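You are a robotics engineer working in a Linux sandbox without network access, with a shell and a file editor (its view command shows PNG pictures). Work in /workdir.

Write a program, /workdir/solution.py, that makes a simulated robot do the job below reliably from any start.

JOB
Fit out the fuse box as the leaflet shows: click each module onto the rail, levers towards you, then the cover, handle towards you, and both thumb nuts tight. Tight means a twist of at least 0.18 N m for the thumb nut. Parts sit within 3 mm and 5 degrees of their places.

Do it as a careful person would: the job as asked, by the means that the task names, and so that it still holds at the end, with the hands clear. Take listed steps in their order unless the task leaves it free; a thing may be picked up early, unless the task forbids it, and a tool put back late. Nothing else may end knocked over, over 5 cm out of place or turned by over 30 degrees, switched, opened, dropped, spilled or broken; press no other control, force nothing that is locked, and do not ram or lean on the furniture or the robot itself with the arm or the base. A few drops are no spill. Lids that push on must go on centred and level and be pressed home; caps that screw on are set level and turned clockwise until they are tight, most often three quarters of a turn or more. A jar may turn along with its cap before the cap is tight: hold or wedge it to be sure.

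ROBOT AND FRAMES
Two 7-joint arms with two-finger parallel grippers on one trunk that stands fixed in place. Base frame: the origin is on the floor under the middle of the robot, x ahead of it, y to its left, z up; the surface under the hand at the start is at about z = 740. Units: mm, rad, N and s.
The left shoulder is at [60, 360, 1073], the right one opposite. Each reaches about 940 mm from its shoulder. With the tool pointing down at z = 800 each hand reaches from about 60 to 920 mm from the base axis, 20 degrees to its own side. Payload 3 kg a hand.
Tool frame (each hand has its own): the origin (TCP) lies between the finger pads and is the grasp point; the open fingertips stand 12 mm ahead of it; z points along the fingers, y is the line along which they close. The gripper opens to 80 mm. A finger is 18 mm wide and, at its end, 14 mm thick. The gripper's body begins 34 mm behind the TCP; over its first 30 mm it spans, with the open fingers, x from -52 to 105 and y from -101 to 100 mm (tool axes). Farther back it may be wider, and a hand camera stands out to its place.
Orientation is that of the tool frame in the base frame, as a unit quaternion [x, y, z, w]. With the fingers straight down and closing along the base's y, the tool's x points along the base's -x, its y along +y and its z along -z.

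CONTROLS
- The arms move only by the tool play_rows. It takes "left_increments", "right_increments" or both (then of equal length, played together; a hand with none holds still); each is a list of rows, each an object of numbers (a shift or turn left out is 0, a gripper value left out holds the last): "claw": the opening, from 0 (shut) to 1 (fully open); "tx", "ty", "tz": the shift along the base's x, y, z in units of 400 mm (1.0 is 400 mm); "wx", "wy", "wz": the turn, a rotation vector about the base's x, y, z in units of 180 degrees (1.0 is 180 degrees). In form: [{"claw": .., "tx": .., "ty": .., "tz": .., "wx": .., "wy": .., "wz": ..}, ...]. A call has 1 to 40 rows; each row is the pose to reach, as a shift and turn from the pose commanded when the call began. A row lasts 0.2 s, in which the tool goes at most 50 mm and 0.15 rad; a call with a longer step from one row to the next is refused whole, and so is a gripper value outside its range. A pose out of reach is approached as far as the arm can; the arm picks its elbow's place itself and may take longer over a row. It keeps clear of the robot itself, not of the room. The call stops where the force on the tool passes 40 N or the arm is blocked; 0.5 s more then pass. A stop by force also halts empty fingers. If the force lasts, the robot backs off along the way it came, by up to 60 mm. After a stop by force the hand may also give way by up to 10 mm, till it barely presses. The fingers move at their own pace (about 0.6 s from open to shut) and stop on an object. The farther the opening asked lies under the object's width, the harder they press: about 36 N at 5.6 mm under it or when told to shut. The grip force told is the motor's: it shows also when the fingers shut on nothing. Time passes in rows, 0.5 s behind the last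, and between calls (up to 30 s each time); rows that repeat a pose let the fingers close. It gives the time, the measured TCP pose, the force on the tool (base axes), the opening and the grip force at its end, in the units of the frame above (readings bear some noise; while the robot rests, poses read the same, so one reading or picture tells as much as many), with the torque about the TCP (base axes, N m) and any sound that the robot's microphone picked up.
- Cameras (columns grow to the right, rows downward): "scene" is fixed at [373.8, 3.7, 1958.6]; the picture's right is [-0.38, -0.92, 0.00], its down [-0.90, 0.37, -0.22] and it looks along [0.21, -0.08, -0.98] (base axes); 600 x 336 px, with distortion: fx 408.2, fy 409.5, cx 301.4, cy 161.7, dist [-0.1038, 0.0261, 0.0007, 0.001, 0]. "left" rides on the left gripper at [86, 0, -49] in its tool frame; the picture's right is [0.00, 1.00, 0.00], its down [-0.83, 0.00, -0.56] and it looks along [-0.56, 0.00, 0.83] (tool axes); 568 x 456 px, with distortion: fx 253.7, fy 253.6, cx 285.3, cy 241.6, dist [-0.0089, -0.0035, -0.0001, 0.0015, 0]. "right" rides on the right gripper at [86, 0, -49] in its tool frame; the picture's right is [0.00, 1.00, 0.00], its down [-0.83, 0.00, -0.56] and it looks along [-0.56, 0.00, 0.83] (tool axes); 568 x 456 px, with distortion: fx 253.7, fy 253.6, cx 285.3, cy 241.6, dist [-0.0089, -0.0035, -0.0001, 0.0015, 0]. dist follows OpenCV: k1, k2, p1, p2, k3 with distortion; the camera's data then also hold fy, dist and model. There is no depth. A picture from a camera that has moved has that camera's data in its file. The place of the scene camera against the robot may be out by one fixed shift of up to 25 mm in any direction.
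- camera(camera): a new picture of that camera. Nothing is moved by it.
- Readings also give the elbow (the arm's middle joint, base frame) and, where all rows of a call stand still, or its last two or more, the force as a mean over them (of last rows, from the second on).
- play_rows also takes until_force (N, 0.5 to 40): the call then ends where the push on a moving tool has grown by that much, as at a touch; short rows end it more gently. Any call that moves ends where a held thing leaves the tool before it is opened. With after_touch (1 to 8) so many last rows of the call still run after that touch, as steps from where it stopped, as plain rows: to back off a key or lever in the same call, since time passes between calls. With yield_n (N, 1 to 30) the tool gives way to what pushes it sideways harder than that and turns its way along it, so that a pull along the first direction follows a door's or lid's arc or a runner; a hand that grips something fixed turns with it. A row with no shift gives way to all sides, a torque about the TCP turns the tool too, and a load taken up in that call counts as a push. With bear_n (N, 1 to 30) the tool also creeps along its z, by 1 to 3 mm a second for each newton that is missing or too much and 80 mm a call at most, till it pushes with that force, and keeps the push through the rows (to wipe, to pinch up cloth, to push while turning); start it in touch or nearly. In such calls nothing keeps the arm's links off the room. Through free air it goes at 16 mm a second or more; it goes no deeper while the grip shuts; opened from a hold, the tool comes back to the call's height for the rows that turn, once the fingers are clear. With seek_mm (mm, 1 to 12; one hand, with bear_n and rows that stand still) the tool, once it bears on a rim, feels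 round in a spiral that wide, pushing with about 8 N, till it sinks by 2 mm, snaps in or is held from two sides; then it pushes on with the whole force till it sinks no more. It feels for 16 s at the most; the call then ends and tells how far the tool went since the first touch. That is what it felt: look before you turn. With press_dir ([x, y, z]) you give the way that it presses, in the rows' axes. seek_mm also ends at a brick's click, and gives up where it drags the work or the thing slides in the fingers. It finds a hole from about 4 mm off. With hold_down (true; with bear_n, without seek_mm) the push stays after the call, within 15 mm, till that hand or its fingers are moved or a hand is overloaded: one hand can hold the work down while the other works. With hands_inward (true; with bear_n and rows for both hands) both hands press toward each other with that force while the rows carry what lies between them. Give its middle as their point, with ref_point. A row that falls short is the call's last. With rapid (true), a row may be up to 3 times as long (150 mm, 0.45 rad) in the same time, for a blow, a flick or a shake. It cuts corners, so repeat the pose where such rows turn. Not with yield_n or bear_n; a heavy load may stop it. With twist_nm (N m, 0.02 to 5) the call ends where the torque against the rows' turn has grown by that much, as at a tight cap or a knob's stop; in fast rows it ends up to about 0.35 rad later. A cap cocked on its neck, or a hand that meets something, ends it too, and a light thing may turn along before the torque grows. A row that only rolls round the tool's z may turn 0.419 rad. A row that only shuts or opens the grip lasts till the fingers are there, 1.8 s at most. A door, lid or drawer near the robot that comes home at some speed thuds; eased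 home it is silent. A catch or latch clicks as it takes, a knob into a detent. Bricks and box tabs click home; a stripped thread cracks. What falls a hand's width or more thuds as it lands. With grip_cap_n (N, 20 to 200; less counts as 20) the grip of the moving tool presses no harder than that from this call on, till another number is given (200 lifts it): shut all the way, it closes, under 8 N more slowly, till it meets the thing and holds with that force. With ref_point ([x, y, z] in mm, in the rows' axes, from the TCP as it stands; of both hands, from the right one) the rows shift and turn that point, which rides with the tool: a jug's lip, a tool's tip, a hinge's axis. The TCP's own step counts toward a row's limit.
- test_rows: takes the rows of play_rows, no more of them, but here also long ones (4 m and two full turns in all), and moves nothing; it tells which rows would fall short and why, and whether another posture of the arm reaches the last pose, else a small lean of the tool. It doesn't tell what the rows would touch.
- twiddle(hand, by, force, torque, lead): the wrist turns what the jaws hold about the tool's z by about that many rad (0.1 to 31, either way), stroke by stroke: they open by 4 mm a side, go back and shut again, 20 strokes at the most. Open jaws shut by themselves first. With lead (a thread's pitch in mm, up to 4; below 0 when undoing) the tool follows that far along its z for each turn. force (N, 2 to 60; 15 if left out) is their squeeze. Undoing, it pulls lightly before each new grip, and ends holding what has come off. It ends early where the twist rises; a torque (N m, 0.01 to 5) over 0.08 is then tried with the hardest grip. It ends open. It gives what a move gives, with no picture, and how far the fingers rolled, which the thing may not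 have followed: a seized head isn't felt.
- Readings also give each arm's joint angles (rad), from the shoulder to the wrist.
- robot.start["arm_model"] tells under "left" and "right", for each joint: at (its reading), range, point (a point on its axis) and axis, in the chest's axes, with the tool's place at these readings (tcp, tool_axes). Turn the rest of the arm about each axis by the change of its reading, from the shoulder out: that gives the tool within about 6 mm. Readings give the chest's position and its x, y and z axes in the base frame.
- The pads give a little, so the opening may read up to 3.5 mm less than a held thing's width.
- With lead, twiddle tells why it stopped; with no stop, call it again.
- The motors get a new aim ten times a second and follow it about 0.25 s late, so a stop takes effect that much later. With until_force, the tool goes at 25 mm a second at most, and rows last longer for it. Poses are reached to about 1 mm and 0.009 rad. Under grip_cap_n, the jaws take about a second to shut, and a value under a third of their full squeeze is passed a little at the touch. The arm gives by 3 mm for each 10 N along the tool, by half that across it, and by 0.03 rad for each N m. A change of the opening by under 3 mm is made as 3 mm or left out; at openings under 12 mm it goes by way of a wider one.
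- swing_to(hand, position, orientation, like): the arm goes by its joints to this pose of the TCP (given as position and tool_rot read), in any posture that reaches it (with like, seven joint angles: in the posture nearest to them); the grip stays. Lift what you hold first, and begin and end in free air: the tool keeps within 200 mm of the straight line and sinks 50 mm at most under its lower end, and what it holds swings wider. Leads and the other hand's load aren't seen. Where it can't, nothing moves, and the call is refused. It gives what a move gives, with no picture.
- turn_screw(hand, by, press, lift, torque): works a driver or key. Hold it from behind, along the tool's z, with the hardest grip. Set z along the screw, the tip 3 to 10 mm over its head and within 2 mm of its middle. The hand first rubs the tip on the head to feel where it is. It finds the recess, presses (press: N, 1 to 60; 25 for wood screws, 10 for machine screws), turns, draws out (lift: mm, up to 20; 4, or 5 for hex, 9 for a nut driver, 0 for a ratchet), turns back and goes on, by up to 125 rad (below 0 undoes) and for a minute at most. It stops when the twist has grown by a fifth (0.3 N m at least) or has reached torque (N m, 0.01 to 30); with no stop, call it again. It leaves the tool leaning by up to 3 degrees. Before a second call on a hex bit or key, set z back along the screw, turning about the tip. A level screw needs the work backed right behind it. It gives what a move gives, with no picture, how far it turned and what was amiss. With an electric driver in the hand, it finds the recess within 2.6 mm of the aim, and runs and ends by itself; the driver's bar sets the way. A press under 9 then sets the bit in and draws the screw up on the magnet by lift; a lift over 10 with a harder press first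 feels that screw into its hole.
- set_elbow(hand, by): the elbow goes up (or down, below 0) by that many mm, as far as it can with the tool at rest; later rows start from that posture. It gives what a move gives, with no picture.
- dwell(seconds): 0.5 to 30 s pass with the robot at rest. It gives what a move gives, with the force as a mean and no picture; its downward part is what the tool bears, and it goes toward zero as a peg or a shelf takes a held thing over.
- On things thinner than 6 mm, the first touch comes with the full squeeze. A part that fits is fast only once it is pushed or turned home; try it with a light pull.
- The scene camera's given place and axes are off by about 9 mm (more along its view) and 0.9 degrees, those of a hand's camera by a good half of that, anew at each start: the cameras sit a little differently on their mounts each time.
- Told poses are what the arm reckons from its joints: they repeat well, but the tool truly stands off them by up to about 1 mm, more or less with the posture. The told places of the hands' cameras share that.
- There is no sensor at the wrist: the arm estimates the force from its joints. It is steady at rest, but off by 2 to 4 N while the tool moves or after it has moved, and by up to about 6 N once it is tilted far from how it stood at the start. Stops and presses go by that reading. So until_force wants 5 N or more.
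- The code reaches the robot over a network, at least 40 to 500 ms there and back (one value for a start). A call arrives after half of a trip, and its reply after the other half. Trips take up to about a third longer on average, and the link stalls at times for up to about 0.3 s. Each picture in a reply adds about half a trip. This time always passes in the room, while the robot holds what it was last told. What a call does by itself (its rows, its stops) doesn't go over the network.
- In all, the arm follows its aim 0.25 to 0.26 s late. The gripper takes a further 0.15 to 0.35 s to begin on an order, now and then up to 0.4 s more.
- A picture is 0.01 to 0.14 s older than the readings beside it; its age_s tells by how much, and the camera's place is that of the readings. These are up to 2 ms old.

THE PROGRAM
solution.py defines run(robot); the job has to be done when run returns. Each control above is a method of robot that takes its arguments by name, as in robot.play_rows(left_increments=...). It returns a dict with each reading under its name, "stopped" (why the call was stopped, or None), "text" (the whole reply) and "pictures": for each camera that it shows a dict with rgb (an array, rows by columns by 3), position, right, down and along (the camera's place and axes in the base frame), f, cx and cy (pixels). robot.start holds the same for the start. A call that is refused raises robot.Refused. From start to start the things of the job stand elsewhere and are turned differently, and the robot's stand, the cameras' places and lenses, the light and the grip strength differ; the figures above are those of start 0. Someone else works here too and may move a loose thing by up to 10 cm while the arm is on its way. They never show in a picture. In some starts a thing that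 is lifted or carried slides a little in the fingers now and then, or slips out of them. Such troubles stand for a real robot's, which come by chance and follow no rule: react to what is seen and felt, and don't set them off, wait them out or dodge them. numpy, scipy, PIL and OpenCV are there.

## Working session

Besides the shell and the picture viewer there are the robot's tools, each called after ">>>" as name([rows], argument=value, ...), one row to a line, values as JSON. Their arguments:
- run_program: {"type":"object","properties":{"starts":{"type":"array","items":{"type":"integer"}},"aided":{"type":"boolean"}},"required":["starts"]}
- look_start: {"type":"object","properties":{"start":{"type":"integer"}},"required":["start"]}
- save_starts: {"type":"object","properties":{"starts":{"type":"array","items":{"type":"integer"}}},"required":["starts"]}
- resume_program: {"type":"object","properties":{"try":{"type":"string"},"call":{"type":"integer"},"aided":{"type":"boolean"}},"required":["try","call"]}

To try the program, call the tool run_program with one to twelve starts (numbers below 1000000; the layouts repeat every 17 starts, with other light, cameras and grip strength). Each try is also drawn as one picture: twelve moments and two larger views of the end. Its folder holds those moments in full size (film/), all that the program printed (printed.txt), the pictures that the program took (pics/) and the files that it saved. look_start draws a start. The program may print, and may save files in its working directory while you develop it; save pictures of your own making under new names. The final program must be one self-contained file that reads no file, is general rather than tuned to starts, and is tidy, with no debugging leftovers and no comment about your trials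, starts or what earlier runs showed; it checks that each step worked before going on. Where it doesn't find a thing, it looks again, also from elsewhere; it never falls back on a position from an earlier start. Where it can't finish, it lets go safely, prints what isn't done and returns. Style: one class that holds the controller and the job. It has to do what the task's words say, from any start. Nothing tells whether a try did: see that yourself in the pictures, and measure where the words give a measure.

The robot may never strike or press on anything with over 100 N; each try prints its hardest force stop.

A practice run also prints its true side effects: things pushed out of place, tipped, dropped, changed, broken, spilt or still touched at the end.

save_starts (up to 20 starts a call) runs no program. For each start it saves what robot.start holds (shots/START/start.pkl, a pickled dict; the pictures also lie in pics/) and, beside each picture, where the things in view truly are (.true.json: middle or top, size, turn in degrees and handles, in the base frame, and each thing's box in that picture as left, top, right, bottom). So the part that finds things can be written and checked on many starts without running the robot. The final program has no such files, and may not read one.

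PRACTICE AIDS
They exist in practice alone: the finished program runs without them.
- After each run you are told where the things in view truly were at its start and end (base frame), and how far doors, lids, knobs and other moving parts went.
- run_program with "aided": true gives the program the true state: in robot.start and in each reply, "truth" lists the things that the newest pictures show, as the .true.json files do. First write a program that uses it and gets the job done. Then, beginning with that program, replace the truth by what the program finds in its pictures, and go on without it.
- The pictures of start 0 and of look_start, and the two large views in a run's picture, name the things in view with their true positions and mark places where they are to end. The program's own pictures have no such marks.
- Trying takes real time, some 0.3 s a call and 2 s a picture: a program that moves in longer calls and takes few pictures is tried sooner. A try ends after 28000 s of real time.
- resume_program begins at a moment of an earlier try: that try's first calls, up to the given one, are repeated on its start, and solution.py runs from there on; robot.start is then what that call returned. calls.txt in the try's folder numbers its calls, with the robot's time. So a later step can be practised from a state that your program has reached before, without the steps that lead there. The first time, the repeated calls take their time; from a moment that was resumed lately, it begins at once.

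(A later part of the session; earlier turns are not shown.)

```bash
cd /workdir; cat src/a_head.py
```

```text
"""Fits out the fuse box: nine modules onto the rail, then the cover, then two thumb nuts.

Units are mm, N and degrees unless a name says otherwise. A pose is a 4 x 4 matrix in the
base frame. Every part is a small model of boxes and cylinders, found and measured in the
hand cameras' pictures; the same models keep the hands clear of what stands about.
"""
import functools
import itertools
from types import SimpleNamespace as Record

import cv2
import numpy as np
from numpy.linalg import inv, norm
from scipy.sparse.csgraph import dijkstra
from scipy.spatial.transform import Rotation

TIME_LIMIT = 3600  # s, after which no new step is begun
TABLE = 740.0
CRUISE = TABLE + 180  # height of the TCP while a hand travels
AHEAD, LEFT, UP = np.eye(3)
SIDE = {"left": 1, "right": -1}

# Where the hands stand to look over the bench: x, y, z, turn and outward lean.
STATIONS = {
    "right": [(480, -520, 1000, 0, 10), (730, -500, 1000, 0, 5), (720, -200, 1000, 0, 5), (620, -140, 980, -80, 10),
              (480, -160, 1000, 0, 15), (620, -170, 980, 90, 10), (620, -480, 980, 90, 0)],
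    "left": [(480, 400, 1000, 0, 10), (740, 380, 1000, 0, 5), (720, 120, 1000, 0, 5), (620, 60, 980, 80, 10),
             (480, 80, 1000, 0, 15), (620, 100, 980, -90, 10), (620, 400, 980, -90, 0)],
}

# Module: (place along the rail, thickness, middle of its pocket in the holder).
MODULES = {
    "black": (18, 17, (-58, 0)), "purple": (0, 17, (58, -22)), "blue": (-18, 17, (-58, -84)),
    "orange": (-36, 17, (-58, 84)), "yellow": (-54, 17, (58, 22)), "green": (-72, 17, (-58, 42)),
    "blank": (-90, 17, (-58, -42)), "grey": (45, 35, (58, 75)), "red": (81, 35, (58, -75)),
}
# Nut: place of its stud along the case.
NUTS = {"first nut": 140, "second nut": -140}
NUT_TORQUE = 0.28  # N m, a safe margin over what counts as tight

# Colour: log(R/G) and log(B/G) with their tolerances, and the range of log brightness against the bench's.
PALETTE = {
    "table": (-0.18, 0.11, -0.13, 0.11, -1.1, 1.0), "white": (0.0, 0.11, 0.0, 0.11, -0.8, 2.0),
    "black": (-0.03, 0.11, 0.05, 0.12, -4.0, -0.3), "wood": (0.16, 0.12, -0.29, 0.17, -1.0, 1.0),
    "steel": (0.03, 0.11, -0.02, 0.11, -0.8, 0.2), "grey": (-0.03, 0.10, 0.055, 0.07, -1.0, 0.3),
    "red": (1.15, 0.60, -0.07, 0.30, -2.0, 2.0), "purple": (0.45, 0.30, 0.68, 0.40, -2.0, 2.0),
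    "blue": (-0.50, 0.35, 0.58, 0.30, -2.0, 2.0), "orange": (0.57, 0.22, -0.92, 0.55, -2.0, 2.0),
    "yellow": (0.15, 0.20, -1.55, 0.85, -2.0, 2.0), "green": (-0.73, 0.35, -0.58, 0.30, -2.0, 2.0),
    "hole": (0.0, 0.15, 0.0, 0.15, -4.0, -0.6), "sheen": (-0.03, 0.11, 0.05, 0.12, -4.0, 0.3),
}
COLOURS = list(PALETTE)


# ---------------------------------------------------------------------------- geometry

def pose(x=0.0, y=0.0, z=0.0, yaw=0.0, pitch=0.0, roll=0.0):
    """The pose at (x, y, z), turned about z, then about its own y, then about its own x."""
    return frame(Rotation.from_euler("ZYX", [yaw, pitch, roll], degrees=True).as_matrix(), [x, y, z])


def frame(axes, origin):
    out = np.eye(4)
    out[:3, :3], out[:3, 3] = axes, origin
    return out


def carry(at, points):
    """Points of a thing that stands at this pose, in the frame that the pose is given in."""
    return np.asarray(points, float) @ at[:3, :3].T + at[:3, 3]


def nudged(at, shift, spin=(0, 0, 0)):
    """A pose shifted, and turned about its origin by a rotation vector (rad), in base axes."""
    return frame(Rotation.from_rotvec(spin).as_matrix() @ at[:3, :3], at[:3, 3] + shift)


def shifted(at, shifts):
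    """A pose with each of these shifts."""
    poses = np.repeat(at[None], len(shifts), 0)
    poses[:, :3, 3] += shifts
    return poses


def offset(at, start):
    """The shift and rotation vector (rad) that lead from one pose to another."""
    spin = Rotation.from_matrix(at[:3, :3] @ start[:3, :3].T).as_rotvec()
    return np.r_[at[:3, 3] - start[:3, 3], spin]


def similar(poses, at):
    """Which of these poses are within 25 mm and about 12 degrees of that one."""
    near = norm(poses[..., :3, 3] - at[:3, 3], axis=-1) < 25
    return near & ((poses[..., :3, :3] * at[:3, :3]).sum((-1, -2)) > 2.96)


def heading(direction):
    return np.degrees(np.arctan2(direction[1], direction[0]))


def slant(direction):
    """Angle between a unit vector and straight up."""
    return np.degrees(np.arccos(np.clip(direction[2], -1, 1)))


def box(x, y, z, colour, form="box"):
    """A box between these bounds; a single number stands for plus and minus itself.
    It may instead be the cylinder inside them, or a bevel: a cap whose sides slope at 45 degrees."""
    spans = np.sort([s if np.ndim(s) else (-s, s) for s in (x, y, z)]).astype(float)
    return spans[:, 0], spans[:, 1], COLOURS.index(colour), form


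def cylinder(x, y, radius, z, colour):
    return box((x - radius, x + radius), (y - radius, y + radius), z, colour, "cylinder")


def shape(parts):
    low, high, colour, form = (np.array(column) for column in zip(*parts))
    bounds = np.array([low.min(0), high.max(0)])
    corners = np.array([c for a, b in zip(low, high) for c in itertools.product(*zip(a, b))])
    return Record(parts=parts, low=low, high=high, colour=colour, form=form, bounds=bounds, corners=corners,
                  middle=bounds.mean(0), radius=norm(bounds[1] - bounds[0]) / 2)


def spaced(length, step, margin):
    count = max(1, round((length - 2 * margin) / step))
    return (margin + (np.arange(count) + 0.5) * (length - 2 * margin) / count) / length


def edge_samples(model, step):
    """Points on a model's edges, and the edges' directions."""
    points, tangents = [], []
    for low, high, form in zip(model.low, model.high, model.form):
        if form == "bevel":
            low, high = low + (high - low)[2], high - (high - low)[2] * (AHEAD + LEFT)
        size = high - low
        ends = [(0, 1) if s > 0.3 else (1,) for s in size]
        if form == "cylinder":
            angles = spaced(np.pi * size[0], min(step, size[0] / 3), 0) * 2 * np.pi
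            for angle, top in itertools.product(angles, ends[2]):
                points.append(low + size * [0.5 + np.cos(angle) / 2, 0.5 + np.sin(angle) / 2, top])
                tangents.append([-np.sin(angle), np.cos(angle), 0])
            continue
        for axis in np.flatnonzero(size > 4):
            for share in itertools.product(*[spaced(size[a], step, 1) if a == axis else ends[a] for a in range(3)]):
                points.append(low + size * share)
                tangents.append(np.eye(3)[axis])
    return np.array(points), np.array(tangents)


def skin_samples(model, step):
    """Points on a model's outside in random order, their normals and their colours.
    A normal's length is the point's weight: its area, with rare colours counting for more."""
    points, normals, colours = [], [], []
    for low, high, colour, curved in zip(model.low, model.high, model.colour, model.form == "cylinder"):
        size = high - low
        for axis, end in itertools.product(range(3), (0, 1)):
            shares = list(itertools.product(*[[end] if a == axis else spaced(size[a], step, 0) for a in range(3)]))
            area = size.prod() / size[axis] / len(shares)
            for share in np.array(shares, float):
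                normal, outward = np.eye(3)[axis] * (2 * end - 1), np.r_[2 * share[:2] - 1, 0]
                if curved:
                    share[:2] = 0.5 + outward[:2] / max(1.15, 1.15 * norm(outward)) / 2
                    normal = normal if axis == 2 else outward / norm(outward)
                point = low + size * share
                covered = ((point + 0.02 * normal > model.low) & (point + 0.02 * normal < model.high)).all(1).any()
                if area > step ** 2 / 6 and (curved or not covered):
                    points.append(point)
                    normals.append(normal * area)
                    colours.append(colour)
    normals, colours = np.array(normals), np.array(colours)
    areas = np.bincount(colours, norm(normals, axis=1))
    normals /= np.sqrt(areas[colours] * areas.sum())[:, None]
    order = np.random.default_rng(0).permutation(len(points))
    return np.array(points)[order], normals[order], colours[order]


def slabs(low, high, origin, scales):
    """Where rays (given by their components' reciprocals) enter and leave boxes, for each axis."""
    a, b = (np.ascontiguousarray((bound - origin).T, np.float32)[..., None] * scales[:, None] for bound in (low, high))
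    return np.minimum(a, b), np.maximum(a, b)


def cast(model, origin, rays):
    """The rays that meet a model: their numbers, and each hit's distance in ray lengths, colour and face."""
    scales = np.ascontiguousarray(1 / np.where(rays == 0, 1e-9, rays).T, np.float32)
    enter, leave = slabs(*model.bounds[:, None], origin, scales)
    near = np.flatnonzero(np.maximum(enter.max(0), 0) < leave.min(0))
    if not len(near):
        return near, near, near, near
    enter, leave = slabs(model.low, model.high, origin, scales.take(near, 1))
    flat = rays[near, :2]
    for i in np.flatnonzero(model.form == "cylinder"):
        radius = (model.high[i, 0] - model.low[i, 0]) / 2
        away = origin[:2] - model.low[i, :2] - radius
        a, b = (flat ** 2).sum(1) + 1e-9, flat @ away
        square = b * b - a * (away @ away - radius ** 2)
        root = np.sqrt(np.maximum(square, 0))
        enter[:2, i], leave[:2, i] = np.where(square > 0, (-b - root) / a, np.inf), (root - b) / a
    for i in np.flatnonzero(model.form == "bevel"):
        slopes = np.array([AHEAD, -AHEAD, LEFT, -LEFT]) + UP
        rates = slopes @ rays[near].T + 1e-9
        crossings = (np.r_[model.high[i, 0], -model.low[i, 0], model.high[i, 1], -model.low[i, 1]]
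                     + model.low[i, 2] - slopes @ origin)[:, None] / rates
        enter[2, i] = np.maximum(enter[2, i], np.where(rates < 0, crossings, -np.inf).max(0))
        leave[2, i] = np.minimum(leave[2, i], np.where(rates > 0, crossings, np.inf).min(0))
    hits = enter.max(0)
    hits[(hits > leave.min(0)) | (hits < 0)] = np.inf
    part, each = hits.argmin(0), np.arange(len(near))
    return near, hits[part, each], model.colour[part], enter[:, part, each].argmax(0)


def gap(model, at, other, other_at, shifts=((0, 0, 0),)):
    """A lower bound on the distance between two models, taken as boxes, with the first one
    at each of these shifts. Below 0 they overlap."""
    there = inv(at) @ other_at
    own, theirs = np.eye(3), there[:3, :3].T
    crossed = np.cross(own[:, None], theirs[None]).reshape(-1, 3)
    crossed = crossed[norm(crossed, axis=1) > 0.1]
    axes = np.vstack([own, theirs, crossed / norm(crossed, axis=1)[:, None]]).T
    middles = (model.low + model.high) / 2 @ axes, carry(there, (other.low + other.high) / 2) @ axes
    radii = (model.high - model.low) / 2 @ np.abs(axes), (other.high - other.low) / 2 @ np.abs(theirs @ axes)
    apart = (shifts @ at[:3, :3] @ axes)[:, None, None] + (middles[0][:, None] - middles[1])
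    return (np.abs(apart) - (radii[0][:, None] + radii[1])).max(3).min((1, 2))


def underside(model, poses):
    """How high a model's lowest point is at each of these poses."""
    up = poses[..., 2, :3]
    return poses[..., 2, 3] + (up @ (model.low + model.high).T - np.abs(up) @ (model.high - model.low).T).min(-1) / 2


# ------------------------------------------------------------------------------ models

def part_model(parts, step, anchor, anchor_colour, rests):
    """A model that can be looked for. The anchor is a point inside a patch of telling colour;
    rests are the ways in which the thing can lie."""
    model = shape(parts)
    model.edges, model.skin = edge_samples(model, step / 3), skin_samples(model, step)
    model.anchor, model.anchor_colour, model.rests = np.array(anchor, float), COLOURS.index(anchor_colour), rests
    return model


def module_model(name):
    """Origin under the middle, x along the length with the lever towards -x, z up."""
    half, colour = MODULES[name][1] / 2, "white" if name == "blank" else name
    parts = [box(40, half, (6, 46), "white"), box(22.5, half, (46, 66), colour),
             box(22.5, half, (66, 68), colour, "bevel")]
    for s in (1, -1):
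        parts += [box((18 * s, 40 * s), half, (4, 9), "white"), box((20 * s, 39.9 * s), half - 3, (0, 9), "white")]
    if name != "blank":
        parts += [box((-15, -7.3), half - 1.8, (68, 75), colour), box((3, 18.5), half - 2, (68, 68.05), "white")]
    rests = [pose(), pose(roll=90), pose(roll=-90), pose(pitch=90), pose(pitch=-90), pose(roll=180)]
    anchor = ((0, 0, 34), "white") if name in ("blank", "black", "grey") else ((-8, 0, 60), colour)
    return part_model(parts, 9, *anchor, rests)


def case_model():
    """Origin under the middle of the board, x away from the front, y along the rail."""
    parts = [box(92, 180, (0, 13), "wood"), box(72, 160, (13, 17.5), "white"), box(17.3, 111, (17.5, 25), "steel")]
    for s in (1, -1):
        parts += [box((69.3 * s, 72 * s), 160, (13, 65.5), "white"), box(72, (157.3 * s, 160 * s), (13, 65.5), "white"),
                  cylinder(0, 140 * s, 8, (17.5, 65.5), "white"), cylinder(0, 140 * s, 2.5, (65.5, 79), "steel"),
                  box((54, 66), (10 * s, 110 * s), (17.5, 35), "blue" if s > 0 else "green"),
                  box((56, 64), (13 * s, 107 * s), (35, 40), "wood")]
    for name, (y, thickness, _) in MODULES.items():
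        half, colour = thickness / 2 - 2, "white" if name == "blank" else name
        parts += [box(9.7, (y - half, y + half), (25, 25.05), colour),
                  box((42.5, 51), (y - half, y + half), (17.5, 17.55), colour)]
    return part_model(parts, 16, (0, 81, 25), "red", [pose()])


def cover_model():
    """Origin under the middle, axes as those of the case when it is on."""
    parts = [box((-58.5, -44.5), 40, (9, 29.5), "sheen")]
    for s in (1, -1):
        parts += [box((23.3 * s, 76.5 * s), 164.5, (6, 9), "white"), box(23.3, (100 * s, 164.5 * s), (6, 9), "white"),
                  box((73.5 * s, 76.5 * s), 164.5, (0, 6), "white"), box(76.5, (161.5 * s, 164.5 * s), (0, 6), "white"),
                  cylinder(0, 140 * s, 4, (9, 9.05), "hole")]
    return part_model(parts, 14, (50, 0, 8), "white", [pose()])


def holder_model():
    parts = [box(108, 103, (0, 6), "sheen")]
    for _, thickness, (x, y) in MODULES.values():
        half = thickness / 2 + 1
        for s in (1, -1):
            parts += [box((x - 44, x + 44), (y + half * s, y + (half + 3) * s), (6, 24), "sheen"),
                      box((x + 41 * s, x + 44 * s), (y - half, y + half), (6, 24), "sheen")]
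    return part_model(parts, 18, (0, 0, 3), "sheen", [pose()])


@functools.cache
def hand_model(opening, margin=0.0, berth=0.0):
    """Fingers (grown by margin), body, camera and wrist (grown by berth), in the tool frame."""
    parts = [box(30, 103, (-126, -34), "white"), box((30, 108), 28, (-80, -34), "black"),
             box((-52, -30), 25, (-95, -52), "white"), box(55, 55, (-165, -126), "white"),
             box(70, 70, (-280, -165), "white")]
    parts = [(low - berth, high + berth, *rest) for low, high, *rest in parts]
    for s in (1, -1):
        pad = opening / 2
        parts += [box(9 + margin, ((pad - margin) * s, (pad + 15 + margin) * s), (-7, 12 + margin), "black"),
                  box(10.5 + margin, ((pad + 2 - margin) * s, (pad + 21 + margin) * s), (-17, -7), "white"),
                  box(10.5 + margin, ((pad + 2 - margin) * s, (pad + 27 + margin) * s), (-34, -17), "white")]
    return shape(parts)


def nut_model():
    """Origin under the brass collar, z up."""
    parts = [cylinder(0, 0, 12.6, (3.5, 17), "sheen"), cylinder(0, 0, 8, (0, 3.5), "wood"),
             cylinder(0, 0, 3.1, (-0.05, 17.05), "hole")]
    model = part_model(parts, 5, (0, 0, 10), "sheen", [pose(), pose(roll=90), pose(roll=180)])
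    model.skin = skin_samples(shape(parts[:1]), 5)
    return model


def leaflet_model():
    """A wedge, in the axes of its sloping face, with the origin in the middle of its front edge."""
    parts = [box((0, depth), 210, (0, height), "white") for depth, height in ((25, 306), (80, 235), (140, 160))]
    model = part_model(parts, 30, (2, 0, 14), "white", [pose(pitch=30)])
    model.edges = edge_samples(shape([box((0, 0.1), 210, (0, 306), "white")]), 10)
    return model


MODELS = {**{name: module_model(name) for name in MODULES}, **{name: nut_model() for name in NUTS},
          "case": case_model(), "cover": cover_model(), "holder": holder_model(), "leaflet": leaflet_model()}

# Where each part belongs, against the case, and the turns after which it is the same as before.
HOMES = {**{name: pose(0, y, 19) for name, (y, _, _) in MODULES.items()}, "cover": pose(0, 0, 59.5),
         **{name: pose(0, y, 68.5) for name, y in NUTS.items()}}
ALIKE = {**{name: [pose()] for name in HOMES}, "blank": [pose(), pose(yaw=180)],
         **{name: [pose(yaw=yaw) for yaw in range(0, 360, 30)] for name in NUTS}}

# Where fingertips can press on a part to slide it, and the way that each such spot faces.
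SPOTS = {**{name: [((0, s * MODULES[name][1] / 2, 26), s * LEFT) for s in (1, -1)] for name in MODULES},
         **{name: [((0, 0, 17), UP)] for name in NUTS},
         "cover": [((x, y, 9), UP) for x, y in ((50, 0), (-50, 80), (-50, -80))]}


def assembly_model(names):
    """The case with these parts in their places. Only what shows from above counts as its skin."""
    parts = [(low + HOMES[name][:3, 3], high + HOMES[name][:3, 3], *rest)
             for name in names for low, high, *rest in MODELS[name].parts]
    model = part_model(MODELS["case"].parts + parts, 16, (0, 81, 85 if "red" in names else 25), "red", [pose()])
    points, normals, _ = model.skin
    which, far, _, _ = cast(model, 3000 * UP, points + 9 * unit(normals) - 3000 * UP)
    model.skin = [np.delete(column, which[far < 1], 0) for column in model.skin]
    return model


def misfit(name, at, other_at):
    """How far the corners of a thing stand apart at two poses."""
    corners = MODELS[name].corners
    return norm(carry(at, corners) - carry(other_at, corners), axis=1).max()


# ------------------------------------------------------------------- grasps and postures

def pinches(name):
    """Ways to pinch a part: the point between the pads' middles, the closing line, the fingers' direction,
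    the width, the play of the open fingers, a toll for awkwardness, and whether it can be fitted from there."""
    for degrees in (0, *range(12, 180, 13), *range(-12, -180, -13), 180):
        s, c = np.sin(np.radians(degrees)), np.cos(np.radians(degrees))
        pad = 9 * (abs(s) + abs(c))  # half the extent of a pad turned like this
        if name in MODULES:
            thickness = MODULES[name][1]
            for aside in (0, 3, -3, 5, -5):
                final = abs(degrees) < 15 and abs(aside) < 4
                yield (0, aside, 49 + pad), AHEAD, (0, s, -c), 45, 13, abs(aside) / 50, final
            if 90 < abs(degrees) < 135:  # over the shoulder from behind, just under the side face
                point = 0, -np.sign(s) * (thickness / 2 - 3), 46 + (12 + 3 * abs(c)) / abs(s)
                yield point, AHEAD, (0, s, -c), 45, 13, 1.5, False
            for x, z in ((10, 58), (-10, 58), (28, 33), (-28, 33), (0, 28)):
                yield (x, 0, z), LEFT, (s, 0, -c), thickness, 9, 0.8, False
            for end, aside in itertools.product((1, -1), (0, 5, -5)):
                yield (end * (24.5 + pad), aside, 23), UP, (c, s, 0), 46, 13, 1.2, False
        elif name == "cover":
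            for y in (0, 20, -20):
                yield (-51.5, y, 12 + pad), AHEAD, (0, s, -c), 14, 9, abs(y) / 20, abs(degrees) < 30
        else:
            for turn in (pose(yaw=yaw)[:3, :3] for yaw in range(0, 360, 30)):
                way = turn @ (s, 0, -c)
                yield 8.5 * UP - (3.2 + 7 * abs(s * c) / 0.5) * way, turn @ LEFT, way, 25, 15, 0, degrees == 0


@functools.cache
def grasps_of(name):
    """Those pinches that the open hand can make without touching the part, with its camera on either side."""
    grasps = []
    for point, closing, way, width, play, toll, final in pinches(name):
        for sign in (1, -1) if name not in NUTS else (1,):
            grip = frame(np.c_[np.cross(sign * closing, way), sign * closing, way], point - 3 * np.array(way))
            hand = hand_model(width + play, berth=2)
            if gap(hand, grip, MODELS[name], np.eye(4), np.outer((0, -15, -30), way)).min() > 1.5:
                grasps.append(Record(grip=grip, width=width, opening=width + play, toll=toll, final=final))
    return grasps


def unit(vectors):
    return vectors / (norm(vectors, axis=-1, keepdims=True) + 1e-9)


def dot(a, b):
    return (a * b).sum(-1, keepdims=True)


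def posture(hand, tools):
    """An arm, elbow up, at these tool poses: the wrist's distance from the shoulder, the bend of the wrist
    (below 0 it is bent backwards) and the last joint's angle from the middle of its range."""
    along = tools[..., :3, 2]
    flange = tools[..., :3, 3] - 207 * along - [60, 360 * SIDE[hand], 1073]
    forearm = unit(flange)
    outward = unit(forearm - dot(forearm, along) * along)
    for _ in range(3):
        wrist = flange - 88 * outward
        stretch = norm(wrist, axis=-1, keepdims=True)
        dip = np.arccos(np.clip((stretch ** 2 + 393 ** 2 - 327 ** 2) / (2 * 393 * stretch), -1, 1)) + 0.21
        forearm = np.cos(dip) * unit(wrist) + np.sin(dip) * unit(wrist[..., 2:] * wrist / stretch ** 2 - UP)
        across = unit(forearm - dot(forearm, along) * along)
        outward = np.where(dot(across, outward) < -0.5, -across, across)
    twist = np.arctan2(dot(tools[..., :3, 0], np.cross(along, outward)), -dot(tools[..., :3, 0], outward))
    return (stretch[..., 0], np.degrees(np.arctan2(dot(forearm, outward), dot(forearm, along)))[..., 0],
            (SIDE[hand] * np.degrees(twist[..., 0]) + 45 + 180) % 360 - 180)


def lean_of(tools):
    return np.degrees(np.arccos(np.clip(-tools[..., 2, 2], -1, 1)))


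def effort(hand, tools):
    """How awkward these tool poses are for an arm; endless where it can't take them."""
    stretch, bend, roll = posture(hand, tools)
    lean = lean_of(tools)
    from_other_arm = norm((tools[..., :2, 3] - 207 * tools[..., :2, 2]) - [60, -360 * SIDE[hand]], axis=-1)
    excesses = [lean / 50, (stretch - 660) / 32, (stretch - 700) / 6, (400 - stretch) / 80, (np.abs(roll) - 120) / 30,
                (15 - bend) / 15, (bend - 125) / 25, (300 - from_other_arm) / 35]
    cost = (np.maximum(excesses, 0) ** 2).sum(0)
    possible = ((lean < 83) & (stretch < 717) & (stretch > 300) & (np.abs(roll) < 160) & (bend > -10)
                & (from_other_arm > 220))
    return np.where(possible, cost, np.inf)


def tightness(room):
    """A toll for a hand that has only this much room; endless where it would touch."""
    return np.where(room > 0.3, np.maximum(2.5 - room, 0) ** 2, np.inf)


def arm_of(start, hand):
    """The model of an arm that the robot tells at the start, and the pose of the chest that bears it."""
    told = {key: np.array(value, float) for key, value in start["arm_model"][hand].items()}
    return Record(**told, chest=frame(np.transpose(start["chest axes"]), start["chest position"]))


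def linkage(arm, angles):
    """For rows of joint angles (rad): the tool's poses, and for each joint a point on its axis and its direction."""
    at, points, axes = np.tile(arm.chest, (len(angles), 1, 1)), [], []
    for point, axis, turns in zip(arm.point, arm.axis, (angles - arm.at).T):
        points.append(at[:, :3] @ np.r_[point, 1])
        axes.append(at[:, :3, :3] @ axis)
        at[:, :3, :3] = at[:, :3, :3] @ Rotation.from_rotvec(np.outer(turns, axis)).as_matrix()
        at[:, :3, 3] = points[-1] - at[:, :3, :3] @ point
    return at @ frame(arm.tool_axes.T, arm.tcp), np.stack(points, 1), np.stack(axes, 1)


def solve_arm(arm, tool, angles):
    """Leads rows of joint angles to a tool pose, with the elbow up and the joints off their ends as far as
    that goes. Returns the angles and the strain that is left in them, endless where the pose isn't reached."""
    low, high = arm.range.T
    easy = low + [0.7, 0.5, -low[2], 0.7, 0.9, 0.9, 0.7], high - [0.7, 0.5, high[2], 0.4, 0.9, 0.6, 0.7]
    for _ in range(40):
        tools, points, axes = linkage(arm, angles)
        turns = Rotation.from_matrix(tool[:3, :3] @ tools[:, :3, :3].transpose(0, 2, 1)).as_rotvec()
        miss = np.c_[tool[:3, 3] - tools[:, :3, 3], 300 * turns]
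        rates = np.dstack([np.cross(axes, tools[:, None, :3, 3] - points), 300 * axes])
        excess = angles - np.clip(angles, *easy)
        stiffness = (excess != 0) * np.array([4, 4, 1, 4, 4, 4, 4])
        step = np.linalg.solve(rates @ rates.transpose(0, 2, 1) + np.eye(7) * (stiffness + 1)[:, None],
                               rates @ miss[..., None] - (stiffness * excess)[..., None])[..., 0]
        angles = angles + step / np.maximum(1, np.abs(step).max(1, keepdims=True) / 0.4)
        angles = np.clip(angles, low + [0.2, 0.15, 0.2, 0.45, 0.2, 0.2, 0.15], high - 0.15)
        if np.abs(step).max() < 0.005:
            break
    return angles, np.where(norm(miss, axis=1) < 3, (stiffness * excess ** 2).sum(1), np.inf)


def joints_along(arm, stops):
    """The easiest posture that gets along these tool poses: its joint angles at the first one, and its strain."""
    seeds = np.array([(0, 0.4, 0, 1.8, wrist, 1, roll) for wrist in (-1.5, 0, 1.5) for roll in (-2.6, -0.8, 1)])
    angles, worst = solve_arm(arm, stops[-1], seeds)
    for tool in stops[-2::-1]:
        before, (angles, strain) = angles, solve_arm(arm, tool, angles)
        worst = np.where(np.abs(angles - before).max(1) < 1.5, np.maximum(worst, strain), np.inf)
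    return angles[worst.argmin()], worst.min()


def course(stops, step, turn_step):
    """Tool poses that lead straight from stop to stop."""
    poses = []
    for start, end in itertools.pairwise(stops):
        change = offset(end, start).reshape(2, 3)
        count = int(np.ceil(max(*norm(change, axis=1) / [step, turn_step], 0.01)))
        poses += [nudged(start, *change * share / count) for share in range(1, count + 1)]
    return poses


def raised(tool):
    """A tool pose lifted to where the hand can travel, however it leans."""
    return nudged(tool, max(CRUISE - tool[2, 3], CRUISE - 60 - underside(hand_model(80), tool), 0) * UP)


def approach(tool):
    """The stops on the way down to a grasp."""
    return [raised(tool @ pose(z=-45)), tool @ pose(z=-45), tool]


def cheapest_chain(cost, is_home, direct):
    """The cheapest way to get a part from place 0 to a home, given the cost of each hold (columns) at each
    place (rows): as the (place, hold) pairs where it is taken and left. With direct it may go in one leg."""
    ahead = np.where(is_home, 0, np.inf)
    for _ in range(3):
        held = (cost + ahead[:, None]).min(0)
        ahead = np.where(is_home, 0, (cost + held).min(1) + 2.5)
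        ahead[0] = np.inf
    chain, place = [], 0
    while not is_home[place] and len(chain) < 10:
        legs = cost + np.where(is_home & (not direct and not chain), np.inf, ahead)[:, None]
        hold = (cost[place] + legs.min(0)).argmin()
        chain += [(place, hold), (legs[:, hold].argmin(), hold)]
        if np.isinf(cost[chain[-2]] + legs[chain[-1]]):
            return None
        place = chain[-1][0]
    return chain


class Setback(Exception):
    """A step didn't work out as it should have."""
```

```bash
cd /workdir; cat src/b_vision.py
```

```text
# ---------------------------------------------------------------------------- pictures

def project(lens, points):
    """Pixels (column, row) of points given in the camera's frame."""
    depth = np.maximum(points[..., 2], 1.0)
    x, y = points[..., 0] / depth, points[..., 1] / depth
    k1, k2, p1, p2 = (float(k) for k in lens["dist"][:4])
    square = np.minimum(x * x + y * y, 4)
    gain = 1 + (k1 + k2 * square) * square
    return np.stack([lens["f"] * (x * gain + 2 * p1 * x * y + p2 * (square + 2 * x * x)) + lens["cx"],
                     lens["fy"] * (y * gain + 2 * p2 * x * y + p1 * (square + 2 * y * y)) + lens["cy"]], -1)


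def coarse_rays(lens):
    """The rays, in the camera's frame, of every second pixel of every second row."""
    pixels = np.mgrid[:len(lens["rgb"]):2, :len(lens["rgb"][0]):2][::-1].reshape(2, -1).T.astype(float)
    matrix = np.array([[lens["f"], 0, lens["cx"]], [0, lens["fy"], lens["cy"]], [0, 0, 1]])
    flat = cv2.undistortPoints(pixels[:, None].copy(), matrix, np.array(lens["dist"], float))[:, 0]
    return np.c_[flat, np.ones(len(flat))]


def coarse_index(view, points):
    """Which of those coarse pixels show these points of the camera's frame, and whether any does."""
    rows, columns = view.image[::2, ::2].shape[:2]
    u, v = np.moveaxis(np.rint(project(view.lens, points) / 2).astype(int), -1, 0)
    inside = (u >= 0) & (u < columns) & (v >= 0) & (v < rows) & (points[..., 2] > 20)
    return (v * columns + u) * inside, inside


def likeness(view, bench_colour):
    """How well each coarse pixel goes with each colour of the palette, from 0 to 1."""
    balance = 115 * np.array([0.82, 1, 0.87]) / bench_colour
    red, green, blue = np.log((view.image[::2, ::2].reshape(-1, 3) * balance + 8) / 123).T
    light = np.maximum(np.maximum(red, green), blue)
    out = []
    for a, a_span, b, b_span, darkest, brightest in PALETTE.values():
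        hue = ((red - green - a) / a_span) ** 2 + ((blue - green - b) / b_span) ** 2
        hue = hue / (1 + 6 * np.maximum(-0.7 - light, 0) * (brightest < 0))  # the darkest pixels have no sure hue
        out.append(1 / (1 + hue ** 2) / (1 + np.exp(6 * np.maximum(darkest - light, light - brightest))))
    return np.array(out, np.float32)


def edge_maps(image):
    """For eight directions: how plain an edge across that direction lies within two pixels, from 0 to 1."""
    gain = np.sqrt(30 / (cv2.blur(image.mean(2), (7, 7)) + 15))
    dx, dy = (cv2.Sobel(image, cv2.CV_32F, *order) / 4 for order in ((1, 0), (0, 1)))
    slopes = np.array([norm(dx * np.cos(way) + dy * np.sin(way), axis=2) * gain for way in np.arange(8) * np.pi / 8])
    plain = (np.clip(slopes / 10 - 0.3, 0, 1) * (slopes > 0.9 * slopes.max(0))).astype(np.float32)
    return np.array([cv2.GaussianBlur(cv2.dilate(each, np.ones((3, 3))), (0, 0), 0.8) for each in plain])


def support(matches):
    """The share of a model's plainly visible edges that the pictures bear out."""
    hits = sum(np.sum(m.bold * (m.miss < m.allowed)) for m in matches)
    return hits / (sum(np.sum(m.bold) for m in matches) + 4)


def lowest(name, at):
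    return underside(MODELS[name], at) if name != "leaflet" else at[2, 3]


def middle(name, at):
    return carry(at, MODELS[name].middle)


def levelled(at):
    """The pose with the axis that is nearest to upright made quite upright."""
    axis = at[:3, np.abs(at[2, :3]).argmax()]
    spin = np.cross(axis * np.sign(axis[2]), UP)
    return nudged(at, 0, spin * np.arcsin(norm(spin)) / (norm(spin) + 1e-12))


class FuseBoxJob:
    def __init__(self, robot):
        self.robot = robot
        self.readings = robot.start
        self.arms = {hand: arm_of(robot.start, hand) for hand in SIDE}
        self.random = np.random.default_rng(0)
        self.where = {}  # thing: its pose
        self.mount = {}  # hand: its camera's pose against the TCP and the camera's told axes
        self.bench_colour = {}  # hand: the bench as its camera shows it
        self.bench = None  # outline of the bench top
        self.hand = None  # the hand at work; the other one waits aside
        self.load = None  # what that hand holds, and how
        self.fitted = {}  # part that is in its place: its pose against the case
        self.shunned = []  # hands and tool poses that didn't work out
        self.unsure = False  # whether a setback may have shifted things since the last survey

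    # ------------------------------------------------------------------------- seeing

    def view_of(self, hand, picture, readings):
        axes = Rotation.from_matrix(np.c_[picture["right"], picture["down"], picture["along"]]).as_matrix()
        tool = frame(Rotation.from_quat(readings[hand + "_tool_rot"]).as_matrix(), readings[hand + "_position"])
        self.mount.setdefault(hand, frame(np.eye(3), (picture["position"] - tool[:3, 3]) @ axes))
        image = cv2.GaussianBlur(np.asarray(picture["rgb"], np.float32), (0, 0), 0.6)
        return Record(hand=hand, lens=picture, image=image, tool=tool, told=frame(axes, tool[:3, 3]), wobble=np.eye(4),
                      fingers=hand_model(float(readings[hand + "_grip_width"]), 1.5), rays=None, colours=None)

    def eye(self, view):
        """The pose of the camera that took a view."""
        return view.told @ self.mount[view.hand] @ view.wobble

    def in_sight(self, view, points):
        """The share of these points that lie within a view's picture."""
        return coarse_index(view, carry(inv(self.eye(view)), points))[1].mean()

    def trace(self, view, rays):
        """What rays from a view's camera meet: distance in ray lengths, colour (-1: the hand) and face."""
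        eye = self.eye(view)
        reach = (TABLE - 2 - eye[2, 3]) / np.minimum(rays @ eye[2, :3], -1e-3)
        colour, face = np.zeros(len(rays), int), np.zeros(len(rays), int)
        for name, at in list(self.where.items()) + [(None, view.tool)]:
            local = inv(at) @ eye
            which, far, tint, side = cast(MODELS[name] if name else view.fingers, local[:3, 3], rays @ local[:3, :3].T)
            nearer = far < reach[which]
            which = which[nearer]
            reach[which], colour[which], face[which] = far[nearer], tint[nearer] if name else -1, side[nearer]
        return reach, colour, face

    def room(self, model, at, names, shifts=((0, 0, 0),)):
        """The least gap between a model and the things named, up to 100, for each of these shifts of the model."""
        shifts = np.asarray(shifts, float)
        least = np.full(len(shifts), 100.0)
        for name in names:
            other, other_at = MODELS[name], self.where[name]
            apart = norm(carry(at, model.middle) + shifts - middle(name, other_at), axis=1)
            near = apart - model.radius - other.radius < least
            if near.any():
                least[near] = np.minimum(least[near], gap(model, at, other, other_at, shifts[near]))
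        return least

    def on_bench(self, points, margin=0.0):
        """Whether points lie over the bench top, at least this far from its edge."""
        along = np.roll(self.bench, -1, 0) - self.bench
        inward = along[:, ::-1] * [-1, 1] / norm(along, axis=1)[:, None]
        return (np.asarray(points)[..., :2] @ inward.T - (self.bench * inward).sum(1) > margin).all(-1)

    def learn_bench(self, views):
        """Takes the bench's colour in each camera, and its outline, from the first views."""
        cells = np.mgrid[150:1300:10, -1100:1100:10, TABLE:TABLE + 1][..., 0].transpose(1, 2, 0)
        ahead = (np.abs(cells[..., 0] - 600) < 250) & (np.abs(cells[..., 1]) < 500)
        shown = [coarse_index(view, carry(inv(self.eye(view)), cells)) for view in views]
        for hand in SIDE:
            pixels = np.vstack([view.image[::2, ::2].reshape(-1, 3)[index[inside & ahead]]
                                for view, (index, inside) in zip(views, shown) if view.hand == hand])
            tint = np.log(pixels + 8) @ [-1, 2, -1]
            low, high = np.percentile(tint, (60, 90))
            self.bench_colour[hand] = np.median(pixels[(tint > low) & (tint < high)], 0)
        votes = sum((likeness(view, self.bench_colour[view.hand])[0][index] - 0.4) * inside
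                    for view, (index, inside) in zip(views, shown))
        top = cv2.morphologyEx((votes > 0.2).astype(np.uint8), cv2.MORPH_OPEN, np.ones((5, 5), np.uint8))
        hull = cv2.convexHull(cells[top > 0][:, :2].astype(np.float32))
        self.bench = cv2.approxPolyDP(hull, 8, True)[:, 0].astype(float)

    def match_edges(self, view, name, span):
        """Pairs a thing's visible edges with the nearest edges of the picture, up to span pixels off."""
        points, tangents = MODELS[name].edges
        local = inv(self.eye(view)) @ self.where[name]
        seen = carry(local, points)
        pixels = project(view.lens, seen)
        along = project(view.lens, carry(local, points + tangents)) - pixels
        scale = seen[:, 2] / view.lens["f"]
        keep = np.flatnonzero((scale > 0.1) & (norm(along, axis=1) * scale > 0.25) & (pixels > 6).all(1)
                              & (pixels < np.array(view.image.shape[1::-1]) - 7).all(1))
        if len(keep) < 5:
            return None
        along = along / (norm(along, axis=1)[:, None] + 1e-9)
        across = along[:, ::-1] * [-1, 1]
        beside = np.c_[across * scale[:, None], np.zeros(len(seen))][keep]
        rays = seen[keep] + np.array([-2.2, -0.4, 0.4, 2.2])[:, None, None] * beside
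        reach, colour, face = (a.reshape(4, -1) for a in self.trace(view, rays.reshape(-1, 3)))
        surface = colour * 3 + face
        clean = ((np.abs(reach[1:3].min(0) - 1) * norm(seen[keep], axis=1) < 2.5) & (colour >= 0).all(0)
                 & (surface[0] == surface[1]) & (surface[1] != surface[2]) & (surface[2] == surface[3]))
        keep, bold = keep[clean], (colour[1] != colour[2])[clean]
        if not len(keep):
            return None
        pixels, along, across = pixels[keep], along[keep], across[keep]
        steps = np.arange(-span - 1.25, span + 1.3, 0.25)
        line = pixels[:, None] + steps[:, None] * across[:, None]
        profile = sum(cv2.remap(view.image, (line + k * along[:, None]).astype(np.float32), None, cv2.INTER_LINEAR,
                                borderMode=cv2.BORDER_REPLICATE) for k in (-1, 0, 1)) / 3
        slope = norm(profile[:, 8:] - profile[:, :-8], axis=2) * np.sqrt(30 / (profile.mean((1, 2)) + 15))[:, None]
        before, at, after, steps = slope[:, :-2], slope[:, 1:-1], slope[:, 2:], steps[5:-5]
        merit = ((at >= before) & (at > after) & (at > 4)) * np.minimum(at, 25) * np.exp(-(steps / span) ** 2)
        best = np.arange(len(keep)), merit.argmax(1)
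        bend = np.minimum(before[best] - 2 * at[best] + after[best], -1e-6)
        miss = steps[best[1]] + np.clip((before[best] - after[best]) / bend / 8, -0.25, 0.25)
        weight = (merit[best] > 0) * np.minimum(at[best], 20) / 20
        return Record(view=view, name=name, points=points[keep], target=pixels + miss[:, None] * across,
                      across=across, weight=weight, bold=bold, miss=np.where(weight > 0, np.abs(miss), np.inf),
                      allowed=0.8 + 0.3 / scale[keep])

    def adjust(self, matches, priors, scale):
        """Least squares on edge matches, in which misses of well over scale pixels count for little.

        priors maps what is free to (expected pose, axes, six deviations along and about them): a thing
        by its name, a camera's mount by its hand, and the arm's own error in one view by that view's id."""
        slots = {key: slice(6 * i, 6 * i + 6) for i, key in enumerate(priors)}
        views = {id(m.view): m.view for m in matches}
        for _ in range(4):
            normal, gradient = np.zeros((6 * len(slots),) * 2), np.zeros(6 * len(slots))
            for m in matches:
                eye, at = self.eye(m.view), self.where[m.name]
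                seen = carry(inv(eye) @ at, m.points)
                error = ((project(m.view.lens, seen) - m.target) * m.across).sum(1)
                pull = np.c_[m.across, -(m.across * seen[:, :2]).sum(1) / seen[:, 2]] * (m.view.lens["f"] / seen[:, 2:])
                push = pull @ eye[:3, :3].T
                by_camera = -np.c_[pull, np.cross(seen, pull)]
                by_thing = np.c_[push, np.cross(m.points @ at[:3, :3].T, push)]
                blocks = [(slots[key], rows) for key, rows in
                          ((m.name, by_thing), (m.view.hand, by_camera), (id(m.view), by_camera)) if key in slots]
                weight = m.weight ** 2 / (1 + (error / scale) ** 2)
                for a, rows in blocks:
                    gradient[a] += rows.T @ (weight * error)
                    for b, columns in blocks:
                        normal[a, b] += (rows.T * weight) @ columns
            current = {**self.where, **self.mount, **{key: view.wobble for key, view in views.items()}}
            for key, (expected, axes, deviations) in priors.items():
                root = np.kron(np.eye(2), axes.T) / np.array(deviations)[:, None]
                normal[slots[key], slots[key]] += root.T @ root
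                gradient[slots[key]] += root.T @ root @ offset(current.get(key, expected), expected)
            step = -np.linalg.solve(normal, gradient)
            for key, slot in slots.items():
                moved = nudged(current.get(key, np.eye(4)), step[slot][:3], step[slot][3:])
                if key in views:
                    views[key].wobble = moved
                elif key in SIDE:
                    self.mount[key] = moved
                elif key in MODELS:
                    self.where[key] = moved

    def fit(self, views, priors, spans=(4, 3, 2)):
        """Fits whatever priors name to the edges in these views; returns the last matches."""
        for span in spans:
            matches = [m for view in views for name in priors if name in MODELS
                       for m in [self.match_edges(view, name, span)] if m]
            self.adjust(matches, priors, span / 4)
        return matches

    def loosely(self, name):
        """The prior of a thing that may lie in any way."""
        return self.where[name], np.eye(3), [5, 5, 5, 0.15, 0.15, 0.15]

    def resting(self, name, slack=0.1):
        """The prior of a thing that may have shifted, but lies as level and as high as it did."""
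        return self.where[name], np.eye(3), [5, 5, slack, slack / 50, slack / 50, 0.15]

    def evidence(self, view):
        """What each colour would explain of a view beyond the things known, and how far off those are."""
        if view.rays is None:
            view.rays, view.colours = coarse_rays(view.lens), likeness(view, self.bench_colour[view.hand])
        eye = self.eye(view)
        reach, colour, _ = self.trace(view, view.rays)
        beyond = (colour == 0) & ~self.on_bench(carry(eye, view.rays * reach[:, None]), 8)
        known = np.where(beyond, view.colours.max(0), view.colours[colour, np.arange(len(colour))])
        return Record(view=view, gain=2 * (view.colours - np.maximum(known, 0.5)), reach=reach.astype(np.float32))

    def appeal(self, name, poses, evidence, count):
        """How much of a thing's skin, at each of these poses, the pictures' colours speak for."""
        points, normals, colours = (a[:count] for a in MODELS[name].skin)
        total, shown = np.zeros(len(poses)), np.full(len(poses), 0.5)
        points, normals = points.astype(np.float32), normals.astype(np.float32)
        for each in evidence:
            local = (inv(self.eye(each.view)) @ poses).astype(np.float32)
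            some = np.flatnonzero(coarse_index(each.view, local[:, :3, :3] @ MODELS[name].middle + local[:, :3, 3])[1]
                                  | (name not in MODULES))
            axes, origin = local[some, :3, :3], local[some, :3, 3]
            seen = points @ axes.transpose(0, 2, 1) + origin[:, None]
            facing = -(np.einsum("nij,ni->nj", axes, origin) @ normals.T + (normals * points).sum(1))
            index, inside = coarse_index(each.view, seen)
            distance = norm(axes @ MODELS[name].middle + origin, axis=1)
            trust = np.minimum(1, (300 / distance) ** 2)
            weight = np.maximum(facing, 0) * inside * (trust / distance)[:, None]
            total[some] += (weight * (seen[..., 2] < each.reach[index] + 4) * each.gain[colours, index]).sum(1)
            shown[some] += inside.mean(1) * trust
        return total / shown / (norm(normals, axis=1).sum() / 4)

    def polish(self, name, at, evidence, spread):
        """Climbs from a pose to where the colours fit best, by random trials that narrow down."""
        centred = frame(np.eye(3), MODELS[name].middle)
        for narrowing in 0.82 ** np.arange(9):
            steps = self.random.normal(size=(90, 6)) * spread * narrowing
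            poses = np.repeat((at @ centred)[None], len(steps), 0)
            poses[:, :3, :3] = Rotation.from_rotvec(steps[:, 3:]).as_matrix() @ at[:3, :3]
            poses[:, :3, 3] += steps[:, :3]
            best = steps[np.argsort(-self.appeal(name, poses @ inv(centred), evidence, 400))[:8]].mean(0)
            at = nudged(at @ centred, best[:3], best[3:]) @ inv(centred)
        return at

    def proposals(self, name, evidence, near, levels, rests):
        """Rough poses of a thing, the likeliest first, each unlike the ones before it."""
        model = MODELS[name]
        cells = np.mgrid[200:1200:7, -1000:1000:7].reshape(2, -1).T
        cells = cells[self.on_bench(cells) & (True if near is None else norm(cells - near[:2], axis=1) < 220)]
        turns = np.array([pose(yaw=yaw) for yaw in range(0, 360, 40 if name in NUTS else 15)])
        starts, gains = [], []
        for rest, level in itertools.product(rests, levels):
            height = TABLE + level - lowest(name, rest) + carry(rest, model.anchor)[2]
            spots = np.c_[cells, np.full(len(cells), height)]
            total, shown = 0, 0.5
            for each in evidence:
                seen = carry(inv(self.eye(each.view)), spots)
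                index, inside = coarse_index(each.view, seen)
                inside &= seen[:, 2] < each.reach[index] + 15
                total, shown = total + inside * np.maximum(each.gain[model.anchor_colour, index], -0.5), shown + inside
            gain = total / shown
            for i in np.argsort(-gain)[:900]:
                starts.append(frame(rest[:3, :3], spots[i] - carry(rest, model.anchor)))
                gains.append(gain[i])
        likely = np.flatnonzero(np.array(gains) > 0.5 * max(gains, default=0))
        if not len(likely):
            return
        starts = np.array(starts)[self.random.permutation(likely)[:900]]
        anchors = starts[:, :3, :3] @ model.anchor + starts[:, :3, 3]
        poses = np.repeat(starts[:, None], len(turns), 1)
        poses[..., :3, :3] = turns[:, :3, :3] @ poses[..., :3, :3]
        poses[..., :3, 3] = anchors[:, None] - poses[..., :3, :3] @ model.anchor
        poses = poses.reshape(-1, 4, 4)
        for count, kept in ((40, 1500), (400, 400)):
            poses = poses[np.argsort(-self.appeal(name, poses, evidence, count))[:kept]]
        taken = []
        while len(poses):
            yield poses[0]
            taken.append(middle(name, poses[0]))
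            places = poses[:, :3] @ np.r_[model.middle, 1]
            along, _, upright = (poses[:, :3, :3] * poses[0, :3, :3]).sum(1).T
            turned = (upright < 0.8) | (name not in NUTS) & ((np.abs(along) if name in MODULES else along) < 0.8)
            crowded = (norm(places[:, None] - taken, axis=2) < 45).sum(1) >= 4
            poses = poses[(turned | (norm(places - taken[-1], axis=1) > 20)) & ~crowded]

    def settle(self, name, views):
        """Fits a thing freely; if it then lies nearly flat, fits it as lying quite flat. Returns the support."""
        if name not in HOMES:
            at, spans = self.where[name], (20, 20, 12, 6, 3, 2) if name == "leaflet" else (6, 4, 3, 2)
            self.where[name] = pose(*at[:2, 3], TABLE, heading(at[:3, 0])) @ MODELS[name].rests[0]
            return support(self.fit(views, {name: self.resting(name)}, spans))
        matches = self.fit(views, {name: self.loosely(name)}, (4, 3, 2, 2))
        flat = levelled(self.where[name])
        if norm(offset(flat, self.where[name])[3:]) < (1.0 if name in NUTS else 0.045):
            height = lowest(name, flat) - TABLE
            self.where[name] = nudged(flat, -height * UP * (abs(height) < 3))
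            matches = self.fit(views, {name: self.resting(name, 0.1 if abs(height) < 3 else 0.3)}, (2, 2))
        return support(matches)

    def mistaken(self, name, at, evidence):
        """Whether a part at this pose would lie inside something or in the air, or looks more like another one."""
        room = {other: self.room(MODELS[name], at, [other])[0] for other in self.where}
        inside = any(room[other] < -6 for other in room if other != "holder")
        afloat = lowest(name, at) > TABLE + 8 and min(room.values(), default=np.inf) > 4
        rivals = [other for other in MODULES if name in MODULES and other not in (name, "blank", *self.where)
                  and MODULES[other][1] == MODULES[name][1]]
        own, *theirs = (self.appeal(each, at[None], evidence, 2000)[0] for each in (name, *rivals))
        return inside or afloat or max(theirs, default=own) > own + 0.1

    def judge(self, name, evidence):
        """Settles a thing as it is noted, a module also with its lever the other way; keeps the better."""
        edges = self.settle(name, [each.view for each in evidence])
        ways = [self.where[name]] + ([self.where[name] @ pose(yaw=180)] if name in MODULES and name != "blank" else [])
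        colours = self.appeal(name, np.array(ways), evidence, 2000)
        if colours.argmax():
            self.where[name] = ways[1]
            edges = self.settle(name, [each.view for each in evidence])
        at = self.where.pop(name)
        mistaken = name in HOMES and self.mistaken(name, at, evidence)
        return Record(at=at, edges=edges, colours=colours.max(), mistaken=mistaken)

    def hints(self, name):
        """Poses of a thing that follow from other things: modules in their pockets, a nut on its stud,
        and the holder round the modules that stand in it."""
        if name in MODULES and "holder" in self.where:
            return [self.where["holder"] @ pose(*MODULES[name][2], 6)]
        if name in NUTS and "cover" in self.fitted:
            return [self.where["cover"] @ pose(0, NUTS[name], 12)]
        if name != "holder":
            return []
        standing = [other for other in MODULES if other in self.where and slant(self.where[other][:3, 2]) < 5
                    and abs(self.where[other][2, 3] - TABLE - 6) < 3]
        guesses = [levelled(self.where[other]) @ inv(pose(*MODULES[other][2])) for other in standing[:3]]
        return [nudged(at, (TABLE - at[2, 3]) * UP) for at in guesses]

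    def candidates(self, name, evidence, near, levels, hints):
        """Yields judged poses of a thing: first the hints, then what the colours suggest."""
        model = MODELS[name]
        tilt = 0.1 if name in MODULES else 0.0
        spread = [7, 7, 30 * tilt, tilt, tilt, 0.12] if name != "leaflet" else [10, 40, 0, 0, 0, 0.05]
        groups = [] if not levels else [model.rests[:1], model.rests[1:]] if name in NUTS else [model.rests]
        proposed = (at for rests in groups
                    for at in itertools.islice(self.proposals(name, evidence, near, levels, rests), 8))
        for count, rough in enumerate(itertools.chain(hints, proposed)):
            corners = carry(rough, model.corners)
            close = sorted(evidence, key=lambda each: norm(self.eye(each.view)[:3, 3] - corners.mean(0)))
            close = [each for each in close if self.in_sight(each.view, corners) > 0.3][:6]
            self.where[name] = rough if count < len(hints) else self.polish(name, rough, close, spread)
            yield self.judge(name, close)

    def search(self, name, views, hints=(), near=None, levels=(0,)):
        """Looks for a thing in these views: at the hinted poses, then resting at these heights over the bench,
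        anywhere or near a point. Notes its pose and returns whether it is there."""
        self.where.pop(name, None)
        hints = [*hints, *self.hints(name)]
        least_edges, least_colours = (0.68, 0.18) if name in NUTS else (0.2 if name == "holder" else 0.55, 0.02)
        evidence = [self.evidence(view) for view in views]
        best, merit = None, least_edges + 0.15
        for count, each in enumerate(self.candidates(name, evidence, near, levels, hints)):
            if DEBUG > 1: f = each; print("      cand", name, round(f.edges, 2), round(f.colours, 2), f.mistaken, f.at[:3, 3], f.at[2, :3], round(heading(f.at[:3, 0])))
            hinted = count < len(hints)
            score = each.edges + each.colours / 2 + 0.05 * hinted
            coloured = each.colours > (-0.3 if hinted and each.edges > 0.75 else least_colours)
            if coloured and not each.mistaken and each.edges > least_edges and score > merit:
                best, merit = each, score
            if best and best.edges > 0.7 and merit > 0.9 and count != len(hints):
                break
        if best:
            if DEBUG: print("    found", name, round(best.edges, 2), round(best.colours, 2), best.at[:3, 3].round(1), best.at[2, :3].round(2), round(heading(best.at[:3, 0])), "of", count + 1)
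            self.where[name] = best.at
        return bool(best)

    def calibrate(self, views):
        """Finds the case in each view by itself, then the camera mounts with which all views agree."""
        evidence = [self.evidence(view) for view in views]
        rough = next(self.proposals("case", evidence, None, (0,), MODELS["case"].rests), None)
        if rough is None:
            return False
        rough = self.polish("case", rough, evidence, [8, 8, 0, 0, 0, 0.1])
        matches = []
        for each in evidence:
            if self.in_sight(each.view, carry(rough, MODELS["case"].corners)) > 0.4:
                self.where["case"] = self.polish("case", rough, [each], [6, 6, 5, 0, 0, 0.02])
                prior = self.where["case"], np.eye(3), [5, 5, 5, 0.01, 0.01, 0.05]
                own = self.fit([each.view], {"case": prior}, (6, 4, 3, 2))
                if DEBUG: print("   cal", each.view.hand, round(support(own), 2), self.where["case"][:3, 3])
                matches += own if support(own) > 0.6 else []
        self.where["case"] = rough
        priors = {"case": self.resting("case"), **self.mount_priors()}
        for scale in (30, 3, 1):
            self.adjust(matches, priors, scale)
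        matches = self.fit(views, priors, (3, 2))
        if all(support([m for m in matches if m.view.hand == hand]) > 0.55 for hand in SIDE):
            return True
        del self.where["case"]
        return False

    def mount_priors(self):
        return {hand: (at, np.eye(3), [10, 10, 10, 0.02, 0.02, 0.02]) for hand, at in self.mount.items()}

    def refine_mounts(self, views):
        """Fits the mounts once more, together with all that is known and each view's small error of the arm."""
        priors = {name: self.resting(name, 0.05 if abs(lowest(name, at) - TABLE) < 0.5 else 1.0)
                  for name, at in self.where.items() if name in (*MODULES, "case", "cover")}
        priors.update({id(view): (np.eye(4), np.eye(3), [0.08] * 3 + [0.0002] * 3) for view in views})
        self.fit(views, {**priors, **self.mount_priors()}, (3, 2, 2))
```

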